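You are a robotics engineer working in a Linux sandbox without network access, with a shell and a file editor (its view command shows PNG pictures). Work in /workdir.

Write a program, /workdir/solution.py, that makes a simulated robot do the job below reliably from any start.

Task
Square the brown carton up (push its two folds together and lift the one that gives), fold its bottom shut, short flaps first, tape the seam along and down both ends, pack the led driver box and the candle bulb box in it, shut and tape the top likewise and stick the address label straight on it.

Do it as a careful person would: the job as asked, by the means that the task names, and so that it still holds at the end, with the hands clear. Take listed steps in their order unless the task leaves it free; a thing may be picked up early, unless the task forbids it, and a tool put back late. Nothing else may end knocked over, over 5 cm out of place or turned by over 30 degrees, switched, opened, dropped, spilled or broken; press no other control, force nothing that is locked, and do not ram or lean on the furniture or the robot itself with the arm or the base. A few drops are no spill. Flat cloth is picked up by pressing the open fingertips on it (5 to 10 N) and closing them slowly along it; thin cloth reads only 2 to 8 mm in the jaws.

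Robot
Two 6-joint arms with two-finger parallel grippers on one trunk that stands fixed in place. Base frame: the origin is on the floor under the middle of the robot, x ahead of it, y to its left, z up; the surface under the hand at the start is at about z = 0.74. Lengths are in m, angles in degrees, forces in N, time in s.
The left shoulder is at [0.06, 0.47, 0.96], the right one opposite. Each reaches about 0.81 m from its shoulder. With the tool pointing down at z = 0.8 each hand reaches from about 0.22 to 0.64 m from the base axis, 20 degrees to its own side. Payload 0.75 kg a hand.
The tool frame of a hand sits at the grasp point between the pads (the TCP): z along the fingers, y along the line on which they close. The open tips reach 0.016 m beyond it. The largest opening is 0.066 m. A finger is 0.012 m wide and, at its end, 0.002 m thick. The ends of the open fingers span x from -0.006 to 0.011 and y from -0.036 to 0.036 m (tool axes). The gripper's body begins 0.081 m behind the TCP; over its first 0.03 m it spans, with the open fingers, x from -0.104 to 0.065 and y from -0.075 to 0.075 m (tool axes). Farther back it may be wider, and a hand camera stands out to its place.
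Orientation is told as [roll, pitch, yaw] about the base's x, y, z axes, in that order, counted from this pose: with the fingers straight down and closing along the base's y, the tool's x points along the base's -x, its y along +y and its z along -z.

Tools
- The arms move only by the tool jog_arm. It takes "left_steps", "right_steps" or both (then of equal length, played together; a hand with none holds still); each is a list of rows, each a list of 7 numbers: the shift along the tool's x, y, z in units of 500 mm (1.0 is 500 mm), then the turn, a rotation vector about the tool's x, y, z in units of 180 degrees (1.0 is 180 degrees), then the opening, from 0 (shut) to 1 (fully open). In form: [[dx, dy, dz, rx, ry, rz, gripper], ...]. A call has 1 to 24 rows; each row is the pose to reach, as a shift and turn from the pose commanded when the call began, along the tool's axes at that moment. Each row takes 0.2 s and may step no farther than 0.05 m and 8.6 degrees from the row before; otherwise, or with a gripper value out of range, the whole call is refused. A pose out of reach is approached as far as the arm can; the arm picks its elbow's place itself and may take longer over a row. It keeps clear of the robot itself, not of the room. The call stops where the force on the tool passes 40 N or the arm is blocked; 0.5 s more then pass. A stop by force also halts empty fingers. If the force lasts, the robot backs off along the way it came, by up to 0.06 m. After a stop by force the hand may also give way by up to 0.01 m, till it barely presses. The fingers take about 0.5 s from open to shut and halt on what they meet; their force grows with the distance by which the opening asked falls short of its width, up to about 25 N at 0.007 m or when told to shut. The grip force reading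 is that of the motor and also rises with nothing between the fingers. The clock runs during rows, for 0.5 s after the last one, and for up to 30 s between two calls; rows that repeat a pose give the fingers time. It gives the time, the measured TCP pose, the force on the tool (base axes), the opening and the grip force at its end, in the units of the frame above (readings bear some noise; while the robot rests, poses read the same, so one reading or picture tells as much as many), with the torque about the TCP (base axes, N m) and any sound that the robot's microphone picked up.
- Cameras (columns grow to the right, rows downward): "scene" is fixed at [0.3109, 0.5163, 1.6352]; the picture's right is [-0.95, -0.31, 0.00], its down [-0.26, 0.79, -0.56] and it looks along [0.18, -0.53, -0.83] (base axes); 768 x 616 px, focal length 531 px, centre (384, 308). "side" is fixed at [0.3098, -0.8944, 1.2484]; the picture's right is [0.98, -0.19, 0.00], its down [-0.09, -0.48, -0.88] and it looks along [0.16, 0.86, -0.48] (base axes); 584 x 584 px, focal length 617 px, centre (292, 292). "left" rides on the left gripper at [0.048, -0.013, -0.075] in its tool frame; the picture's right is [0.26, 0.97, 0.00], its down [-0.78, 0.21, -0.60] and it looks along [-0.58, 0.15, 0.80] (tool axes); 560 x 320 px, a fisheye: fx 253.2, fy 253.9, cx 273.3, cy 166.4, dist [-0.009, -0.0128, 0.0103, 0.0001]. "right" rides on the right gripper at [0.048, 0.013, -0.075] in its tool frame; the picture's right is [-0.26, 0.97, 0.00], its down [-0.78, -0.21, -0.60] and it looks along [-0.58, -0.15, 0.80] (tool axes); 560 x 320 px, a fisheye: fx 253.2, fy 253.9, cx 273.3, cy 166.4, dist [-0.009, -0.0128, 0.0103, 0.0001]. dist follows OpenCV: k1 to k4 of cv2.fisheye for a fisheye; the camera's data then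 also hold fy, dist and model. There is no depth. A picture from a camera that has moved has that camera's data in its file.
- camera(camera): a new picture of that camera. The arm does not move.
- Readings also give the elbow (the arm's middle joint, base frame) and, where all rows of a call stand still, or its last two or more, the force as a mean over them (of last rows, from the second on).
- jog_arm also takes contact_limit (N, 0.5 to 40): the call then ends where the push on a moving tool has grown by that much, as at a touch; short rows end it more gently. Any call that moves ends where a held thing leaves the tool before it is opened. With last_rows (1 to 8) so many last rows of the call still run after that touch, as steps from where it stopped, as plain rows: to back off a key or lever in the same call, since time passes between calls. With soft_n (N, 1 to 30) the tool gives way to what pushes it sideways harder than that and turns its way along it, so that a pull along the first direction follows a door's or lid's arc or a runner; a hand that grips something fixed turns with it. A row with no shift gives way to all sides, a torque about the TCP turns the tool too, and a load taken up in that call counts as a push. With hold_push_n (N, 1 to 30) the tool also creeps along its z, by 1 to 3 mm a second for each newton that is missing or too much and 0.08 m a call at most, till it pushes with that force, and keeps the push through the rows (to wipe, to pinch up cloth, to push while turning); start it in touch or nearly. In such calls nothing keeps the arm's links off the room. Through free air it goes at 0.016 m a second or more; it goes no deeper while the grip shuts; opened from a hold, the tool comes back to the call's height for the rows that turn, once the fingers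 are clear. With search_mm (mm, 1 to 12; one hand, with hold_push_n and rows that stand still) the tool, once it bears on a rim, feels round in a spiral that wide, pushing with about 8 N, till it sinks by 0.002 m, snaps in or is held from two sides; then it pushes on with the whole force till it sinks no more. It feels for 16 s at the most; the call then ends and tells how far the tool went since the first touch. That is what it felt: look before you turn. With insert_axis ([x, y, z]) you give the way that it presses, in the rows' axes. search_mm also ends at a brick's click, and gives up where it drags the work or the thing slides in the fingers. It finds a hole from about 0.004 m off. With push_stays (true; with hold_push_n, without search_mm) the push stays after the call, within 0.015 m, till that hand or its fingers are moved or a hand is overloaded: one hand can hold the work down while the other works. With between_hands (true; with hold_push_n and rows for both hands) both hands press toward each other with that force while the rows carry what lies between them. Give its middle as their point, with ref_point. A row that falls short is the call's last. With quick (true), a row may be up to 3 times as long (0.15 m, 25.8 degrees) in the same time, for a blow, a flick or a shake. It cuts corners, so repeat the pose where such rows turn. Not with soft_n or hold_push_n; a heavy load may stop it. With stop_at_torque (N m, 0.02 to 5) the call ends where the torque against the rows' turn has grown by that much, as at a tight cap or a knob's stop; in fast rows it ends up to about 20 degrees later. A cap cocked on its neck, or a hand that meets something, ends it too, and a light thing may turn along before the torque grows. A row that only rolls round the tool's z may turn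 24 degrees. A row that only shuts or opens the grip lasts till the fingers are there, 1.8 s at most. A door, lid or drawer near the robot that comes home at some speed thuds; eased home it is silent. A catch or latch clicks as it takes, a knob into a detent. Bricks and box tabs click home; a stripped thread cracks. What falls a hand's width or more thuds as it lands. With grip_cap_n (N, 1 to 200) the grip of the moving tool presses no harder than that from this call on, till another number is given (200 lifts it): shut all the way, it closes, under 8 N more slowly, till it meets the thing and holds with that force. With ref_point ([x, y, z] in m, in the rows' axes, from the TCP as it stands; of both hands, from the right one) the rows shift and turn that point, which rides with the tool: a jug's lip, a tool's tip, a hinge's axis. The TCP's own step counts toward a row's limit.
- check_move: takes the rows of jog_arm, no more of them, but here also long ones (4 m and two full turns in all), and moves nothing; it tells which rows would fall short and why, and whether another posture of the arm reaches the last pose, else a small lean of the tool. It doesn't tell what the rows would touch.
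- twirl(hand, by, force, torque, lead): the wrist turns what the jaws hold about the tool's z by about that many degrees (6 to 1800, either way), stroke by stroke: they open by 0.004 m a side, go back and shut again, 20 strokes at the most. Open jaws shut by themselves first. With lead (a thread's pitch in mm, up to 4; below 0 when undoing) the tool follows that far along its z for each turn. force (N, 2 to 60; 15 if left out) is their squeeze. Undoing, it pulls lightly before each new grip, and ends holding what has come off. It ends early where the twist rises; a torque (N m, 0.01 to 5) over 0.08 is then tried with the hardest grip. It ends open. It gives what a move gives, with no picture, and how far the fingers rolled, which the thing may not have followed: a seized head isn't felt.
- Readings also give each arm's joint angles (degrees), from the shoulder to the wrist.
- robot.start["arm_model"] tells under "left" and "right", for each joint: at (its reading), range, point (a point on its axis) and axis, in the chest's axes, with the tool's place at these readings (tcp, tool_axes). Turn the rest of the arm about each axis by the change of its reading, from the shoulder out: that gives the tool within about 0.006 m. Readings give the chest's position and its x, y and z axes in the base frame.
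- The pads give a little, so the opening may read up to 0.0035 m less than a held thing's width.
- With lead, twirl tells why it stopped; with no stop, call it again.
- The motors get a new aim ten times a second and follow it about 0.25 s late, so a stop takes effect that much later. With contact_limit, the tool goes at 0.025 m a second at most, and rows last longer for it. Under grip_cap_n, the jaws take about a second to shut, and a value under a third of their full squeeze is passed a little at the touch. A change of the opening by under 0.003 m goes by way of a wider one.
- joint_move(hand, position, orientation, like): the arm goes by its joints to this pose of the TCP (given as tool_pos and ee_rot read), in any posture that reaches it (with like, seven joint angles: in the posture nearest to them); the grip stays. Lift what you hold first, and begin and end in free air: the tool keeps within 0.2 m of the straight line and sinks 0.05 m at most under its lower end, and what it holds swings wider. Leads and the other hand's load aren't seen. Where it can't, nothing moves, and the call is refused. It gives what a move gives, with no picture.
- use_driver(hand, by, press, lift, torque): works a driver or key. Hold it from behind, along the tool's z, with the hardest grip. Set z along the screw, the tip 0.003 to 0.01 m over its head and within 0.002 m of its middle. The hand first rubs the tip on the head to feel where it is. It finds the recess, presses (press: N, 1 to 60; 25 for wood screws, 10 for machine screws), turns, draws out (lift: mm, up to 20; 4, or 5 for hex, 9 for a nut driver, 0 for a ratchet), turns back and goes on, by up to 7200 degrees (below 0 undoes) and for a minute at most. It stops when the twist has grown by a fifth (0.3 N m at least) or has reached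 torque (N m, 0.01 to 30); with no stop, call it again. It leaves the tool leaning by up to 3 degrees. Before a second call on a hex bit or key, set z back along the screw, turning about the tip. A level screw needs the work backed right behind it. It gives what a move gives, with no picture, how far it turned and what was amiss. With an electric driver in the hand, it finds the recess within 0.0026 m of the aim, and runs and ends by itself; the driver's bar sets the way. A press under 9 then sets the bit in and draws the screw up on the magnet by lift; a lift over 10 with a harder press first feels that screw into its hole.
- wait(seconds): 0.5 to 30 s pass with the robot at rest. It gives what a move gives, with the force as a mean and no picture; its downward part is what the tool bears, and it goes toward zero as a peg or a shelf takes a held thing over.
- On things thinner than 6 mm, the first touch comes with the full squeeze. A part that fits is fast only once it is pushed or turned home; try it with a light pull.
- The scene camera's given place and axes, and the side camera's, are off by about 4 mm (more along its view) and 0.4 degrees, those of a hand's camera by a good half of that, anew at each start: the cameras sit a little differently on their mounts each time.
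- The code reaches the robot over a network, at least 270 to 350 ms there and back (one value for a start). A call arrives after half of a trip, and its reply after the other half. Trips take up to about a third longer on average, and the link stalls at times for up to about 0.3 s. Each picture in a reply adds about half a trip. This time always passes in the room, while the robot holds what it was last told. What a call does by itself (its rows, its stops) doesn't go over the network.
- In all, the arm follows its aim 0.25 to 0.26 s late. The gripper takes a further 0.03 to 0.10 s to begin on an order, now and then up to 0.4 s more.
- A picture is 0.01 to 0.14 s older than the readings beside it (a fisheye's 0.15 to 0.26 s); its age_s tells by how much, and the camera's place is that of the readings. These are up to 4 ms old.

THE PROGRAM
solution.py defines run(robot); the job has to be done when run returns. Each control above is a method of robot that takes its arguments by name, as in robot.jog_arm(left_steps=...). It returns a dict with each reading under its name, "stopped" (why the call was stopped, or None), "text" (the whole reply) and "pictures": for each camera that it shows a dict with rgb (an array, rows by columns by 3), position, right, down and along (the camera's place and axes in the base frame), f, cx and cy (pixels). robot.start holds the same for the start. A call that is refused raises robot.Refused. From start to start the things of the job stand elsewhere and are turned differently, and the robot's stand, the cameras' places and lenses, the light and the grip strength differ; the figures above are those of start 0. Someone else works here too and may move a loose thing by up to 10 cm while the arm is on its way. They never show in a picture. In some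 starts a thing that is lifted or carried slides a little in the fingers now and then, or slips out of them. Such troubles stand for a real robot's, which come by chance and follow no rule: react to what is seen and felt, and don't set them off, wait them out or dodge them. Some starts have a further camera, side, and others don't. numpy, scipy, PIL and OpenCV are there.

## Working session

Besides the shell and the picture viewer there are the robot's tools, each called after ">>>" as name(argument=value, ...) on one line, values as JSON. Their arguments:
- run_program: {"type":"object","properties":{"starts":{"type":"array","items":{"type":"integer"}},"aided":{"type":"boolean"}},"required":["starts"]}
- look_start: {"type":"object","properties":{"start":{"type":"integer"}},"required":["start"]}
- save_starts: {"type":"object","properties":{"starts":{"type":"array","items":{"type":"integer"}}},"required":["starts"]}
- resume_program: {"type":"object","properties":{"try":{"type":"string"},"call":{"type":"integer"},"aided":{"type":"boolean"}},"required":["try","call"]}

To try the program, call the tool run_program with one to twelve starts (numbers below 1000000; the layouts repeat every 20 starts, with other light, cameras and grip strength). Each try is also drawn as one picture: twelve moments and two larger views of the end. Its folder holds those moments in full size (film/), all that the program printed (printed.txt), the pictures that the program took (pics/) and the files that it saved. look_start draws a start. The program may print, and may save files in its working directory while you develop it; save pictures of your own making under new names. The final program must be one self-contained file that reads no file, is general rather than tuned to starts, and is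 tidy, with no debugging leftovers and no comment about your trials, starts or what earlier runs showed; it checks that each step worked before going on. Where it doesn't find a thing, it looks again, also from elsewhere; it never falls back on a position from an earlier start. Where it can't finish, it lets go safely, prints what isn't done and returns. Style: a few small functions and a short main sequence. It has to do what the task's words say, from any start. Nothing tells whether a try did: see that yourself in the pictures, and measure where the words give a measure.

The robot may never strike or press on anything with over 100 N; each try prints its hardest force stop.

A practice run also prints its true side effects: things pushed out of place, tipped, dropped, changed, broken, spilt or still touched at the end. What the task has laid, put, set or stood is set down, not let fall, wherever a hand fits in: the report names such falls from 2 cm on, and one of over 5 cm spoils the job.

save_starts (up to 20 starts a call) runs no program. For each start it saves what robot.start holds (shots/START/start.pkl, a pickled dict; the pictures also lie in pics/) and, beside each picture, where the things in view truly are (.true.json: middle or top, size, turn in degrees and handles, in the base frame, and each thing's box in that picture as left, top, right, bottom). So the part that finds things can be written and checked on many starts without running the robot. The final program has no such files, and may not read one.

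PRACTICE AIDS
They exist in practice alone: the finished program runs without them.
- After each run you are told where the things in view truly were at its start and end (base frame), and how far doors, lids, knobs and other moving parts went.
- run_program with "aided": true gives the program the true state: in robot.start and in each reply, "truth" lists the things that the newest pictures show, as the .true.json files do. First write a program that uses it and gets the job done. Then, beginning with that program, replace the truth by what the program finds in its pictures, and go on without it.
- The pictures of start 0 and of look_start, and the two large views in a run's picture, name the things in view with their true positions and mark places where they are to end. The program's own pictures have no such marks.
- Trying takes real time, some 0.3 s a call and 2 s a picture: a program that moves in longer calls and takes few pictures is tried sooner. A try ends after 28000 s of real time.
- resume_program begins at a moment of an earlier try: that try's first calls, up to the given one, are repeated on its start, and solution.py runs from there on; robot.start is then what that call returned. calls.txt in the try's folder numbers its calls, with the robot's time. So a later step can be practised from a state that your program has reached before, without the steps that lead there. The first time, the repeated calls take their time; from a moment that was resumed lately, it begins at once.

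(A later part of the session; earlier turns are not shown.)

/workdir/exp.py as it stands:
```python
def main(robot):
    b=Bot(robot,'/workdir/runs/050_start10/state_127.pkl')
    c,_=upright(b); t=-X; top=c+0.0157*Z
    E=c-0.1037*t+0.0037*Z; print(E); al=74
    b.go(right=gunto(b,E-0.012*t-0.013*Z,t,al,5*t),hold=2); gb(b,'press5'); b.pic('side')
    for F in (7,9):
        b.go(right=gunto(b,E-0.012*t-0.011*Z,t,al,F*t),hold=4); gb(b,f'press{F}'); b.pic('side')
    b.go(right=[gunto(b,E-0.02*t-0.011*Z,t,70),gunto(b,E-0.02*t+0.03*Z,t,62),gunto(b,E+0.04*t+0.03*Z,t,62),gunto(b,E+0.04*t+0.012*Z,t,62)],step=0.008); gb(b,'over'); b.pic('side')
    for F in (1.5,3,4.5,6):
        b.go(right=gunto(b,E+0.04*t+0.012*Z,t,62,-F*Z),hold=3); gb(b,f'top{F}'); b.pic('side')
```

View /workdir/v/a.png

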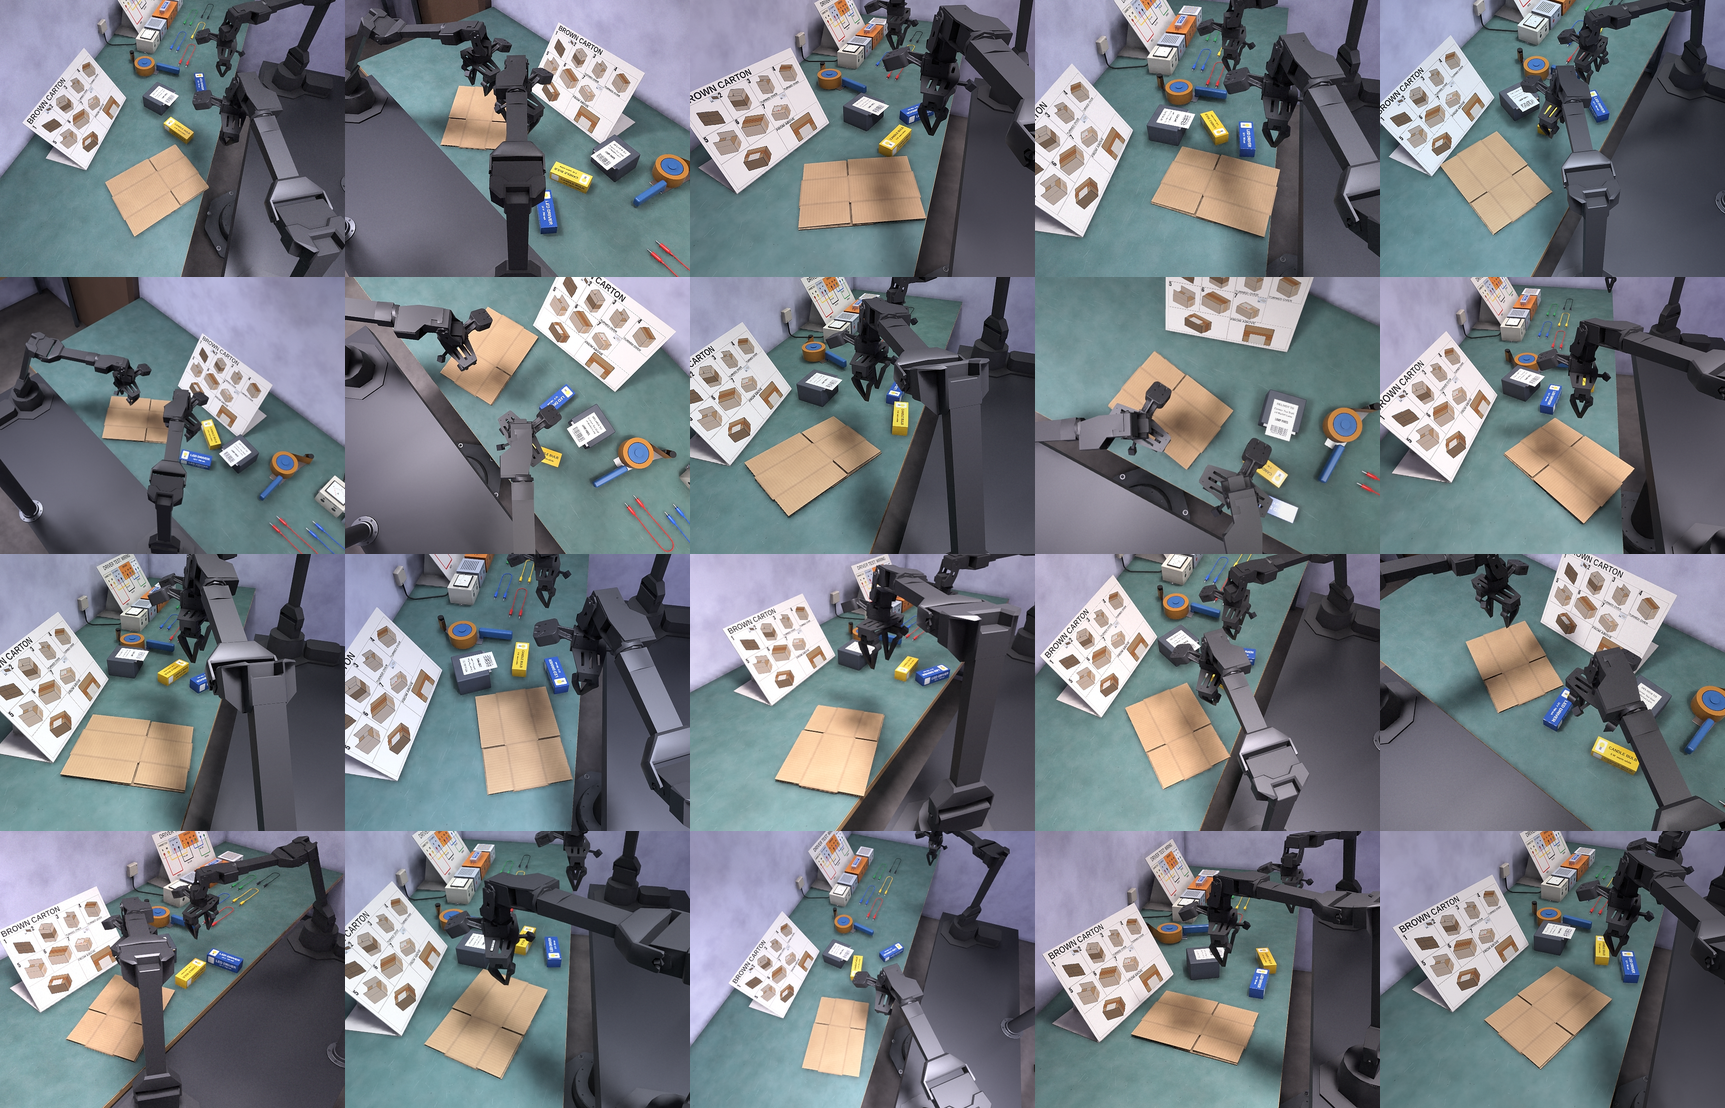

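```bash
cd /workdir && ls && cat lib.py && cat solution.py && cat dry.py
```

```text
__pycache__
an1.py
an10.py
an11.py
an12.py
an13.py
an14.py
an2.py
an2g.py
an3.py
an4.py
an5.py
an6.py
an7.py
an8.py
an9.py
cal1.py
cal2.py
crop.py
crop3d.py
dry.py
exp.py
last.sh
lib.py
mont.py
pics
runs
shots
solution.py
start0
tab.py
v
vis.py
import numpy as np, time, os, sys, pickle, json
from scipy.spatial.transform import Rotation as Rot
from scipy.optimize import least_squares
np.set_printoptions(precision=4,suppress=True,linewidth=170)
R0=np.diag([-1.,1,-1])
A=lambda *a: np.array(a,float)
def unit(v): v=np.asarray(v,float); return v/np.linalg.norm(v)
def rot(axis,deg): return Rot.from_rotvec(unit(axis)*np.radians(deg)).as_matrix()
X,Y,Z=np.eye(3)
def rpy(r,p,y): return Rot.from_euler('xyz',[r,p,y],degrees=True).as_matrix()@R0
def to_rpy(R): return Rot.from_matrix(R@R0).as_euler('xyz',degrees=True)
def frame(z,y):
    z=unit(z); y=np.asarray(y,float); y=unit(y-z*(y@z)); return np.c_[np.cross(y,z),y,z]
def fk(side,q):
    """q: 6 joint angles deg"""
    s=1 if side=='right' else -1
    q=np.radians(q)
    R=Rot.from_rotvec(Z*q[0]*s).as_matrix(); p=A(0.06,-0.47*s,0.96); pts=[p]
    R=R@Rot.from_rotvec(Y*q[1]).as_matrix(); p=p+R@A(0.05955,0,0.3); pts.append(p)
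    R=R@Rot.from_rotvec(Y*(q[2]-np.pi/2)).as_matrix(); p=p+R@A(0.3,0,0); pts.append(p)
    R=R@Rot.from_rotvec(X*q[3]*s).as_matrix()@Rot.from_rotvec(Y*q[4]).as_matrix()@Rot.from_rotvec(X*q[5]*s).as_matrix()
    p=p+R@A(0.1997,0,0)
    return p,R@np.array([[0,0,1],[0,1,0],[-1,0,0.]]),pts
LO=A(-175,-104,2,-175,-105,-175); HI=A(175,70,178,175,126,175)
def ik(side,p,R,flip=False):
    s=1 if side=='right' else -1
    w=p-0.1997*R[:,2]-A(0.06,-0.47*s,0.96)
    q0=np.arctan2(w[1],w[0]); r=np.hypot(w[0],w[1]); d=np.linalg.norm(w)
    a=np.hypot(.05955,.3); b=.3
    if d>a+b: return None
    e1=np.arctan2(w[2],r)+np.arccos(np.clip((a*a+d*d-b*b)/(2*a*d),-1,1))
    q1=np.arctan2(.3,.05955)-e1
    e2=np.arctan2(w[2]-a*np.sin(e1),r-a*np.cos(e1))
    q2=-e2-q1+np.pi/2
    Rf=Rot.from_rotvec(Z*q0).as_matrix()@Rot.from_rotvec(Y*(-e2)).as_matrix()
    M=Rf.T@R@np.array([[0,0,1],[0,1,0],[-1,0,0.]]).T
    e=Rot.from_matrix(M).as_euler('XYX',degrees=True)
    if flip: e=A(e[0]+180,-e[1],e[2]+180); e=(e+180)%360-180
    return A(np.degrees(q0)*s,np.degrees(q1),np.degrees(q2),e[0]*s,e[1],e[2]*s)

def ik_near(side,p,R,q):
    c=[ik(side,p,R,f) for f in (False,True)]
    if c[0] is None: return None
    c=[q+(x-q+180)%360-180 for x in c]
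    return min(c,key=lambda x:np.abs(x-q).sum())
def play(side,q):
    a=0.306*np.cos(np.radians(78.8-q[1])); b=0.3*np.cos(np.radians(q[1]+q[2]-90))
    return A(0,0.25+3.4*a+0.9*b,0.48,0,-0.06,0),A(0.17,0.25+1.4*a+1.0*b,0.58,0.25,0.3,0.24)
KQ=A(80,200,200,44,54,13.6)
OFFS={10:{'left':A(0.1,0.2,-0.8,-1.0,2.0,-3.4),'right':A(0.6,0.5,-0.3,-2.4,0.2,-0.5)},
      11:{'left':A(1.6,0.1,-0.2,-3.4,-0.7,2.6),'right':A(-0.9,0.2,-0.3,2.2,1.1,0.4)}}
class Bot:
    def __init__(s,robot,state=None,offs=None):
        sys.stdout=open('log.txt','w',buffering=1)
        s.r=robot; s.last=robot.start; s.truth={}; s.n=0; s.mem={}
        s.note(robot.start)
        if state:
            s.__dict__.update(pickle.load(open(state,'rb'))); s.note(robot.start)
        else:
            s.dq=offs or {h:np.zeros(6) for h in ('left','right')}; s.sent={}; s.cmd={}; s.qd={}; s.dir={}; s.open={}
            for h in ('left','right'): s.sync(h); s.open[h]=1.0
    def sync(s,h):
        s.sent[h]=s.read(h); s.cmd[h]=s.meas(h); s.qd[h]=s.q(h); s.dir[h]=np.zeros(6); s.mem['F'+h]=np.zeros(3)
    def force(s,h): return s.mem.get('F'+h,np.zeros(3))
    def save(s):
        pickle.dump({k:v for k,v in s.__dict__.items() if k not in('r',)},open(f'state_{s.n}.pkl','wb'))
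    def note(s,r):
        if 'left_tool_pos' in r: s.last={k:v for k,v in r.items() if k!='pictures'}
        s.tr=r.get('truth',[])
        for t in s.tr: s.truth[t['name']]=t
    def call(s,name,**k):
        r=getattr(s.r,name)(**k); s.n+=1; s.note(r)
        if r.get('stopped'): print('  STOPPED',s.n,name,r['stopped'][:130])
        for l in r['text'].split('\n'):
            if not l.startswith(('time','left_','right_','chest','taken','stops so far','stopped in','left joints allow','right joints allow')) and name!='check_move': print('  >>',s.n,l)
        return r
    def read(s,h): return np.array(s.last[h+'_tool_pos']),rpy(*s.last[h+'_ee_rot'])
    def q(s,h):
        j=np.delete(np.array(s.last[h+'_joint angles']),2); q=ik_near(h,*s.read(h),j)
        return (j if q is None else np.clip(q,j-0.05,j+0.05))+s.dq[h]
    def meas(s,h): return fk(h,s.q(h))[:2]
    def show(s,tag='',hs='lr'):
        for h in ('left','right'):
            if h[0] not in hs: continue
            p,R=s.meas(h); c,Rc=s.cmd[h]
            print(f"[{s.n}] {tag} {h[0]} p",np.round(p,4),'err',np.round((p-c)*1000,1),np.round(np.degrees(Rot.from_matrix(R@Rc.T).as_rotvec()),1),'F',s.last[h+'_ft_force'],'w',s.last[h+'_grip_width'],'g',s.last[h+'_gripper_force'])
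    def aim(s,h,q,F=None):
        s.dir[h]=np.clip(s.dir[h]+(q-s.qd[h])/0.15,-1,1); s.qd[h]=q
        b,d=play(h,q); qc=q-s.dq[h]-b+d*s.dir[h]
        for f,off in s.mem.get('load_'+h,[])+([] if F is None else [(F,s.mem.get('at_'+h,0.016*Z))]): qc=qc+np.degrees(jac(h,q,off)[:3].T@f/KQ)
        return qc,fk(h,qc)[:2]
    def jm(s,h,p,R,flip=False):
        q=ik(h,np.array(p,float),R,flip); qc,(pc,Rc)=s.aim(h,q)
        r=s.call('joint_move',hand=h,position=[float(v) for v in pc],orientation=[float(v) for v in to_rpy(Rc)],like=[float(v) for v in np.insert(qc,2,0)])
        s.cmd[h]=(np.array(p,float),R); s.sent[h]=(pc,Rc)
        if r['stopped']: s.sync(h)
        s.save(); return r
    def rows(s,paths,**k):
        n=len(next(iter(paths.values())))
        for i in range(0,n,24):
            args={}
            for h,P in paths.items():
                p0,Ra=s.sent[h]; rows=[]
                for p,R,g,*F in P[i:i+24]:
                    F=F[0] if F else s.force(h); s.mem['F'+h]=F
                    q=ik_near(h,p,R,s.qd[h])
                    if q is None or (q<LO-1).any() or (q>HI+1).any(): raise ValueError(f'out of reach {h} {p} {q}')
                    qc,(pc,Rc)=s.aim(h,q,F)
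                    rows.append([*map(float,Ra.T@(pc-p0)/0.5),*map(float,Rot.from_matrix(Ra.T@Rc).as_rotvec()/np.pi),float(g)])
                args[h+'_steps']=rows; s.sent[h]=(pc,Rc); s.cmd[h]=(p,R); s.open[h]=g
            r=s.call('jog_arm',**args,**k)
            if r['stopped']:
                for h in paths: s.sync(h)
            s.save()
            if r['stopped']: break
        return r
    def go(s,left=None,right=None,step=0.03,turn=6,hold=0,**k):
        """each: list of (p,R,g) waypoints (None keeps)"""
        W={h:(w if isinstance(w,list) else [w]) for h,w in (('left',left),('right',right)) if w is not None}
        cur={h:(*s.cmd[h],s.open[h],s.force(h)) for h in W}; out={h:[] for h in W}
        for i in range(len(next(iter(W.values())))):
            nx={h:tuple(c if v is None else v for v,c in zip((tuple(W[h][i])+(None,None,None))[:4],cur[h])) for h in W}
            rv={h:Rot.from_matrix(nx[h][1]@cur[h][1].T).as_rotvec() for h in W}
            n=max(1,*[int(np.ceil(max(np.linalg.norm(nx[h][0]-cur[h][0])/step,np.degrees(np.linalg.norm(rv[h]))/turn,np.linalg.norm(nx[h][3]-cur[h][3])/2.5)-1e-6)) for h in W])
            for h in W:
                for j in range(1,n+1):
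                    t=j/n; out[h].append((cur[h][0]+(nx[h][0]-cur[h][0])*t,Rot.from_rotvec(rv[h]*t).as_matrix()@cur[h][1],cur[h][2]+(nx[h][2]-cur[h][2])*t,cur[h][3]+(nx[h][3]-cur[h][3])*t))
            cur=nx
        for h in W: out[h]+=[out[h][-1]]*hold
        return s.rows(out,**k)
    def by(s,h,d,**k): return s.go(**{h:(s.cmd[h][0]+np.array(d,float),)},**k)
    def grip(s,h,g,hold=3,**k): return s.go(**{h:(None,None,g)},hold=hold,**k)
    def pic(s,c): 
        r=s.call('camera',camera=c); s.save(); return r['pictures'][c]
    def carton(s,tag=''):
        T={t['name']:t for t in s.r_truth()}
        c=T.get('brown carton')
        print('   ',tag,'carton',c and (c['centre'],c['yaw'],c['tilt']),' '.join(''.join(w[0] for w in k.split()[2:]).rstrip('f')+'=%.0f'%v['now'] for k,v in sorted(T.items()) if 'now' in v and 'carton' in k))
    def r_truth(s): return s.tr

tip=lambda p,R:np.array(p,float)-0.016*R[:,2]
def flat(b):
    c=b.truth['brown carton']; a=np.radians(c['yaw']); u=A(np.cos(a),np.sin(a),0)
    return A(*c['centre'][:2],0.74)+0.07*u,u,np.cross(Z,u)
def cr(a,b): return a[0]*b[1]-a[1]*b[0]
def push_path(o,u,r,f,ang,c=0.112):
    """r,f in carton axes; returns contact points and final centre"""
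    pts=[]; o=o.copy(); th=0; n=max(1,int(abs(ang)/3)); B=np.c_[u,np.cross(Z,u),Z]
    for i in range(n+1):
        Rm=rot(Z,ang*i/n)@B; pts.append((o+Rm@r,Rm@f,o.copy()))
        o=o+Rm@f*(c*c/cr(r,f))*np.radians(ang/n)
    return pts
def drag(b,o,goal):
    R=down('left',[o,goal],-20)
    b.go(left=(tip(o+0.05*Z,R),R,0)); b.go(left=(tip(o+0.007*Z,R),),step=0.015)
    b.go(left=(tip(goal+0.007*Z,R),),step=0.015); b.show('drag','l')
    b.go(left=b.meas('left')); b.by('left',0.05*Z)
def arrange(b,goal,gy):
    b.jm('left',tip(flat(b)[0]+0.1*Z,rpy(0,0,-20)),rpy(0,0,-20))
    for it in range(6):
        o,u,v=flat(b); dy=(gy-b.truth['brown carton']['yaw']+180)%360-180
        print('flat',o,dy)
        if abs(dy)<3: break
        a=np.clip(dy,-55,55); best=None
        for s in (1,-1):
            r=A(s*0.145,-s*np.sign(a)*0.121,0); f=A(0,s*np.sign(a),0)
            P=push_path(o,u,r,f,a); mid=(P[0][2]+P[-1][2])/2
            sh=A(0.43,0.2,0.74)-mid if abs(a)>10 else 0*Z
            xs=[(p-f*0.02+sh)[0] for p,f,_ in P]; dx=max(0.27-min(xs),0)-max(max(xs)-0.64,0); sh=sh+dx*X; cost=abs(dx)
            if best is None or cost<best[0]: best=(cost,r,f,sh)
        _,r,f,sh=best
        if np.linalg.norm(sh)>0.02:
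            drag(b,o,o+sh); o,u,v=flat(b); print('  dragged',o)
        P=push_path(o,u,r,f,a); off=0.008
        p0=P[0][0]-P[0][1]*0.03; R=down('left',p0,-20)
        b.go(left=[(tip(p0+0.05*Z,R),R,0),(tip(p0+0.004*Z,R),)])
        b.go(left=[(tip(p-f*off+0.004*Z,down('left',p,-20)),down('left',p,-20)) for p,f,_ in P],step=0.015); b.show('push','l')
        print('  expect',P[-1][2]); b.go(left=[(b.cmd['left'][0]-P[-1][1]*0.01,),(b.cmd['left'][0]-P[-1][1]*0.01+0.05*Z,)])
    drag(b,o,goal); print('final',flat(b))

def down(h,pts,yaw=0,reach=0.575):
    sh=A(.06,.47 if h=='left' else -.47,.96); pts=np.atleast_2d(pts)
    far=pts[np.argmax(np.linalg.norm(pts-sh,axis=1))]; d=unit((far-sh)*[1,1,0])
    for t in np.arange(0,61,1.0):
        R=rot(np.cross(d,Z),t)@rpy(0,0,yaw)
        if np.linalg.norm(pts-0.216*R[:,2]-sh,axis=1).max()<reach: break
    return R
def look(p,target,up=Z):
    """tool pose whose hand camera at about p looks at target"""
    a=unit(target-p); y=unit(np.cross(up,a)); 
    R=frame(a,y)
    return R
def gun(b,tag=''):
    g=[t for t in b.tr if 'tape' in t['name']]
    for t in g: print('   ',tag,{k:v for k,v in t.items() if k not in('box',)})
def campose(b,h):
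    p,R=b.meas(h); s=1 if h=='left' else -1
    M=np.c_[[0.2588*s,0.9659,0],[-0.776,0.208*s,-0.596],[-0.576,0.154*s,0.803]]
    U,_,V=np.linalg.svd(M); M=U@V
    return p+R@A(0.048,-0.0127*s,-0.075),R@M
def handlook(h,c,target,roll=0):
    """tool pose with the hand camera at c, seeing target a little above the fingers"""
    a=unit(target-c); y=unit(np.cross(Z,a)); R=frame(a,y); R=rot(a,roll)@R
    R=R@rot(Y,20)
    return c-R@A(0.048,0,-0.075),R
def snap(b,c,tag=''):
    p=b.pic(c); d={k:v for k,v in p.items()}
    if c in('left','right'):
        P,R=campose(b,c); d.update(position=P,right=R[:,0],down=R[:,1],along=R[:,2])
    d['truth']=b.tr; d['hands']={h:b.meas(h) for h in('left','right')}
    pickle.dump(d,open(f'snap_{b.n}.pkl','wb')); return d
def viewpose(h,target,back,dist,yaw=0):
    """tool pose whose camera sees target from direction back"""
    s=1 if h=='left' else -1
    a=unit(A(-0.35,0.1*s,0.93)); best=None
    for r in range(0,360,10):
        M=frame(-back,rot(Z,r)@Y+1e-3*Z); T=frame(a,Y); R=M@T.T
        p=target+unit(back)*dist-R@A(0.048,-0.0127*s,-0.075); q=ik(h,p,R)
        if q is None or (q<LO).any() or (q>HI).any(): continue
        c=abs(q[3])+abs(q[5])*0.5+abs((r-yaw+180)%360-180)
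        if best is None or c<best[0]: best=(c,p,R)
    return best[1:]
ROLLER=A(0.141,-0.050,0)
def gunframe(t,al):
    a=np.radians(al); gx=-t*np.cos(a)-Z*np.sin(a); gy=-t*np.sin(a)+Z*np.cos(a)
    return np.c_[gx,gy,np.cross(gx,gy)]
def guntool(b,head,G):
    R=G@b.mem['G'].T; return head-G@ROLLER-R@b.mem['c'],R
def gunfix(b,tag=''):
    """gun in the tool frame from the truth, assuming it only pivots about the closing axis"""
    g=[t for t in b.tr if 'tape gun' in t['name']]
    if not g: print('no gun'); return
    g=g[0]; p,R=b.meas('right'); c=R.T@(A(*g['centre'])-p); h=R.T@(A(*g['handles'][0])-p); d=c-h
    ang=np.degrees(np.arctan2(-d[0],d[2])); pry=np.degrees(np.arcsin(d[1]/np.linalg.norm(d)))-10.8
    G=rot(Y,-ang)@np.c_[Z,Y,-X]
    print('   ',tag,'gun pivot %.1f pry %.1f'%(ang,pry),'tcp in gun',G.T@-c,'roller',p+R@(c+G@rot(Z,pry)@ROLLER))
    return G,c
def names(b): print([t['name'] for t in b.tr if not any(w in t['name'] for w in('carton','box','plug','lead','label'))])
def jgo(b,step=0.035,turn=7,**Q):
    """joint-space move through rows"""
    n=1
    while True:
        P={h:[fk(h,b.qd[h]+(q-b.qd[h])*i/n)[:2] for i in range(n+1)] for h,q in Q.items()}
        if all(np.linalg.norm(a[0]-c[0])<step and np.degrees(Rot.from_matrix(a[1].T@c[1]).magnitude())<turn for p in P.values() for a,c in zip(p,p[1:])) and all(np.abs(q-b.qd[h]).max()/n<9 for h,q in Q.items()): break
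        n+=1
    r=b.rows({h:[(p,R,b.open[h]) for p,R in v[1:]] for h,v in P.items()})
    for h,q in Q.items():
        if np.abs(b.q(h)-q).max()>15: print('POSTURE',h,b.q(h).round(),q.round())
    return r
def lean(d,t,y):
    """tool pointing down, tipped by t degrees toward d"""
    return frame(-Z*np.cos(np.radians(t))+d*np.sin(np.radians(t)),y)
def brief(b,tag=''):
    T={t['name']:t for t in b.tr}; c=T.get('brown carton'); s=f'[{b.n}] {tag}'
    for h in('left','right'):
        p,R=b.meas(h); s+=f" {h[0].upper()}{np.round((p+0.016*R[:,2])*1000).astype(int)} e{np.round((p-b.cmd[h][0])*1000).astype(int)} F{np.round(b.last[h+'_ft_force']).astype(int)}"
    if c: s+=f" c{np.round(A(*c['centre'])*1000).astype(int)} y{c['yaw']:.0f} t{c['tilt']}"
    s+=' '+' '.join(''.join(w[0] for w in k.split()[2:]).rstrip('f')+'%.0f'%v['now'] for k,v in sorted(T.items()) if 'now' in v and 'carton' in k and abs(v['now'])>1 and 'back wall' not in k)
    print(' '.join(s.split()).replace('[ ','['))
def theta(b): 
    T={t['name']:t for t in b.tr}
    for k in('left','right'):
        if f'brown carton {k} wall' in T: return T[f'brown carton {k} wall']['now']
    return 180-T['brown carton back wall']['now']
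def jac(h,q,off=np.zeros(3)):
    p,R,_=fk(h,q); J=np.zeros((6,6))
    for i in range(6):
        d=np.zeros(6); d[i]=0.01; p2,R2,_=fk(h,q+d)
        J[:3,i]=(p2+R2@off-p-R@off)/np.radians(0.01); J[3:,i]=Rot.from_matrix(R2@R.T).as_rotvec()/np.radians(0.01)
    return J
def corners(b):
    """wall corners (front-left, front-right, back-right, back-left) at mid height, for a standing carton"""
    c=b.truth['brown carton']; a=np.radians(c['yaw']); u=A(np.cos(a),np.sin(a),0); C=A(*c['centre'])
    T={t['name']:t for t in b.tr}; th=np.radians(theta(b)); n=np.cross(Z,u)
    k=[T[x] for x in('brown carton back wall','brown carton left wall','brown carton right wall') if x in T][0]
    if (A(*k['centre'])-C)@n<0: n=-n
    C=C+0.002*n; e=0.14*(u*np.cos(th)+n*np.sin(th))
    return np.array([C-0.1*u,C+0.1*u,C+0.1*u+e,C-0.1*u+e])
def squeeze(c,u,roll,pitch,gap,F,g=0.75):
    """both hands on the end walls of a box with centre c; u points to the right hand; roll 0 has the cameras up"""
    out={}
    for h,s in(('left',-1),('right',1)):
        R=frame(-s*u,np.cross(-s*u,Z)); R=R@rot(Y,-pitch); R=rot(u,roll)@R
        out[h]=(tip(c+s*u*gap,R),R,g,-s*u*F)
    return out
def both(b,L,**k): return b.go(left=[p['left'] for p in L],right=[p['right'] for p in L],**k)
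def upright(b):
    """centre of the upper hinge plane, axis to the right end"""
    K=corners(b); c=K.mean(0)+0.0505*Z; u=unit(K[1]-K[0]); return c,(u if u[1]<0 else -u)
def shortpose(c,u,a,r=0.042,out=0.007,dz=0):
    P={}
    for h,s in(('left',-1),('right',1)):
        e=lambda a:-s*u*np.sin(np.radians(a))+Z*np.cos(np.radians(a))
        R=frame(-s*u,np.cross(-s*u,Z))@rot(Y,-np.interp(a,[0,90,130],[50,60,78]))
        P[h]=(tip(c+s*u*0.1+r*e(a)-out*e(a+90)+dz*Z,R),R,0,0*Z)
    return P
def longpose(c,u,a,r=0.05,out=0.008,F=0,hs=(('left',-1,1),('right',1,-1)),y=0.05):
    P={}; w=np.cross(Z,u)
    for h,s,k in hs:
        e=lambda a:-k*w*np.sin(np.radians(a))+Z*np.cos(np.radians(a))
        R=frame(-s*u,np.cross(-s*u,Z))@rot(Y,-50)
        P[h]=(tip(c+s*u*y+k*w*0.07+r*e(a)-out*e(a+90),R),R,0,F*e(a+90))
    return P
def span(I,O,z,F=0*Z):
    """tool pose along z with one fingertip at I and the other in line with O; camera up"""
    d=O-I; h=unit(z*[1,1,0]); d=d-h*(d@z)/(h@z); R=frame(z,d)
    if R[2,0]<0: R=R@rot(Z,180)
    return (tip(I+d/2,R),R,min(1,np.linalg.norm(d)/0.066),F)
sn=lambda a:np.sin(np.radians(a)); cs=lambda a:np.cos(np.radians(a))
def foldpose(c,u,a,ph,out=0,xin=0.036,lift=0,pitch=38,k=-1,Fs=0,Fl=0,d=None,r=0.033):
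    """inner fingers on the short flaps (angle a), outer fingers on the long flap on side k (angle ph)"""
    P={}; w=-k*np.cross(Z,u); H=c-0.07*w
    for h,s in(('left',-1),('right',1)):
        i=-s*u; e=lambda a:i*sn(a)+Z*cs(a); f=lambda a:w*sn(a)+Z*cs(a)
        I=H+xin*w-0.1*i-0.002*Z+r*e(a)-(0.0037+0.005*sn(a)+out)*e(a+90)+lift*Z
        O=I+d[0]*w+d[1]*Z if d is not None else H+0.04*f(ph)-0.008*f(ph+90)
        P[h]=span(I,O,i*cs(pitch)-Z*sn(pitch),Fs*e(a+90)+Fl*f(ph+90))
    return P
def straddle(c,u,x,z,lam,g=1,F=0,a=0):
    """inner fingertips x inside the end walls and z above the short hinges"""
    P={}; w=np.cross(Z,u)
    for h,s in(('left',-1),('right',1)):
        i=-s*u; R=rot(u,8)@lean(i,lam,-u)
        P[h]=(tip(c-0.002*Z+i*(x-0.1)+z*Z,R)-0.033*g*R[:,1]*s,R,g,F*(i*cs(a)-Z*sn(a)))
    return P
def sides(c,u,a,r=0.055,out=0.007,on=1,g=0.7,dz=0):
    """both hands on the long flaps; u points across the seam to the right"""
    P={}
    for h,s in(('left',-1),('right',1)):
        e=lambda a:-s*u*sn(a)+Z*cs(a)
        R=frame(-s*u,np.cross(-s*u,Z))@rot(Y,-np.interp(a,[0,90],[25,40]))
        P[h]=(tip(c+s*u*0.07+r*e(a)-out*e(a+90)+dz*Z,R),R,g,on*0.0066*(0.42*a+5)/r*e(a+90))
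    return P
def takegun(b,cen=A(0.66,-0.474,0.769),yaw=-3):
    G=rot(Z,yaw); p=cen+G@A(-0.058,-0.018,0.002); R=G@rpy(0,-40,0)
    if R[0,2]<0: R=G@rpy(0,40,0)
    jgo(b,right=ik('right',p+0.13*Z-0.03*R[:,2],R)); b.go(right=[(p-0.05*R[:,2],R,0.8),(p,)],step=0.02,hold=1); b.grip('right',0,hold=4)
    b.mem['G']=rot(Y,-47.5)@np.c_[Z,Y,-X]; b.mem['c']=b.mem['G']@A(0.058,0.017,-0.004)
    b.mem['load_right']=[(4*Z,b.mem['c']+b.mem['G']@A(0.03,0,0))]
    b.by('right',0.15*Z,step=0.015); b.by('right',A(-0.15,0.05,0.08))
def ikb(h,p,R,ref=None):
    c=[q for q in (ik(h,p,R,f) for f in (False,True)) if q is not None and (q>LO).all() and (q<HI).all()]
    return min(c,key=lambda q:np.abs(q-(0 if ref is None else ref))[3:].sum())
def takegun(b,cen=A(0.66,-0.474,0.769),yaw=-3):
    G=rot(Z,yaw); p=cen+G@A(-0.058,-0.018,0.002); R=G@lean(X,30,Y)
    for q in (p+0.13*Z-0.05*R[:,2],p-0.05*R[:,2],p): print(ikb('right',q,R).round())
    jgo(b,right=ikb('right',p+0.13*Z-0.05*R[:,2],R)); b.go(right=[(p-0.05*R[:,2],R,0.8),(p,)],step=0.02,hold=1); b.grip('right',0,hold=4)
    b.mem['G']=rot(Y,-47.5)@np.c_[Z,Y,-X]; b.mem['c']=b.mem['G']@A(0.058,0.017,-0.004)
    b.mem['load_right']=[(4*Z,b.mem['c']+b.mem['G']@A(0.03,0,0))]
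    R=G@b.mem['G'].T
    b.go(right=(p+0.02*Z,R),turn=3); b.by('right',0.1*Z,step=0.015); b.by('right',A(-0.1,0.03,0.08))
def gunto(b,head,t,al,F=0*Z):
    b.mem['at_right']=b.mem['c']+b.mem['G']@ROLLER
    return (*guntool(b,head,gunframe(t,al)),0,F)
def trim(b,h,mask=1):
    e=(b.meas(h)[0]-b.cmd[h][0])*mask; b.sent[h]=(b.sent[h][0]+e,b.sent[h][1])
def crossing(b,head,t):
    f=lambda x:ik('right',*gunto(b,head,rot(Z,x[1])@t,x[0])[:2])[4]
    from scipy.optimize import minimize
    al,ps=minimize(f,[38,0],method='Nelder-Mead',options=dict(initial_simplex=[[38,0],[44,0],[38,6]])).x; t2=rot(Z,ps)@t; print('cross',al,ps)
    b.go(right=gunto(b,head,t2,al+12),turn=5)
    jgo(b,turn=4,right=ik('right',*gunto(b,head,t2,al-8)[:2],True)); print(b.q('right'),b.qd['right'])
def gb(b,tag=''):
    g=[t for t in b.tr if 'tape gun' in t['name']]; p,R=b.meas('right'); s=f"[{b.n}] {tag} e{np.round((p-b.cmd['right'][0])*1000).astype(int)} F{np.round(b.last['right_ft_force']).astype(int)}"
    if g:
        g=g[0]; c=R.T@(A(*g['centre'])-p); d=c-R.T@(A(*g['handles'][0])-p)
        ang=np.degrees(np.arctan2(-d[0],d[2])); pry=np.degrees(np.arcsin(d[1]/np.linalg.norm(d)))-10.8
        G=rot(Y,-ang)@np.c_[Z,Y,-X]@rot(Z,pry); s+=f" piv{ang:.0f} pry{pry:.1f} al{-np.degrees(np.arctan2((R@G)[2,0],(R@G)[2,1])):.0f} roller{np.round((p+R@(c+G@ROLLER))*1000).astype(int)}"
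    c=[t for t in b.tr if t['name']=='brown carton']
    if c: s+=f" c{np.round(A(*c[0]['centre'])*1000).astype(int)} y{c[0]['yaw']:.0f}"
    print(' '.join(s.split()).replace('[ ','['))
import sys; sys.path.insert(0,'/workdir')
from lib import *
import traceback
def run(robot):
    try:
        exec(open('/workdir/exp.py').read(),globals()); main(robot)
    except Exception: print(traceback.format_exc()[-700:])
"""run exp.py against ideal kinematics to catch planning errors"""
import re,tempfile,traceback
from lib import *
import lib
src=open('/workdir/exp.py').read(); m=re.search(r"'(/workdir/runs/[^']*pkl)'",src)
class Fake:
    class Refused(Exception): pass
    def __init__(s):
        if m: st=pickle.load(open(m.group(1),'rb')); s.start=dict(st['last'])
        else: s.start=pickle.load(open('/workdir/shots/10/start.pkl','rb')); s.start['truth']=json.load(open('/workdir/shots/10/pics/000_scene.true.json'))['things']
        s.st=dict(s.start); s.sent=dict(st['sent']) if m else {h:(np.array(s.st[h+'_tool_pos']),rpy(*s.st[h+'_ee_rot'])) for h in('left','right')}
        if m: s.st['truth']=list(st['truth'].values())
    def out(s,**k): return dict(s.st,stopped=None,text='time',**k)
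    def put(s,h,p,R,like=None):
        q=ik_near(h,p,R,np.delete(s.st[h+'_joint angles'] if like is None else like,2)); s.sent[h]=(p,R)
        if q is None: print('DRY: unreachable',h,p); return
        s.st[h+'_tool_pos']=list(p); s.st[h+'_ee_rot']=list(to_rpy(R)); s.st[h+'_joint angles']=list(np.insert(q,2,0))
    def jog_arm(s,**k):
        for h in('left','right'):
            p0,R0_=s.sent[h]; last=(p0,R0_)
            for r in k.get(h+'_steps',[]):
                p,R=p0+R0_@A(*r[:3])*.5,R0_@Rot.from_rotvec(A(*r[3:6])*np.pi).as_matrix()
                if np.linalg.norm(p-last[0])>0.05 or np.degrees(Rot.from_matrix(R.T@last[1]).magnitude())>8.6: print('DRY: row too long',h,np.linalg.norm(p-last[0]),np.degrees(Rot.from_matrix(R.T@last[1]).magnitude()))
                s.put(h,p,R); last=(p,R)
        return s.out()
    def joint_move(s,hand,position,orientation,like): s.put(hand,A(*position),rpy(*orientation),like); return s.out()
    def wait(s,seconds): return s.out()
    def camera(s,camera): return s.out(pictures={camera:{'rgb':0}})
os.chdir(tempfile.mkdtemp()); so=sys.stdout
try: exec(src,globals()); main(Fake()); err='ok'
except Exception: err=traceback.format_exc()[-600:]
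sys.stdout=so; L=open('log.txt').read().split('\n')
print('\n'.join(l[:200] for l in L if len(sys.argv)>1 or l.startswith(('DRY','POSTURE','HIT'))),err)
```

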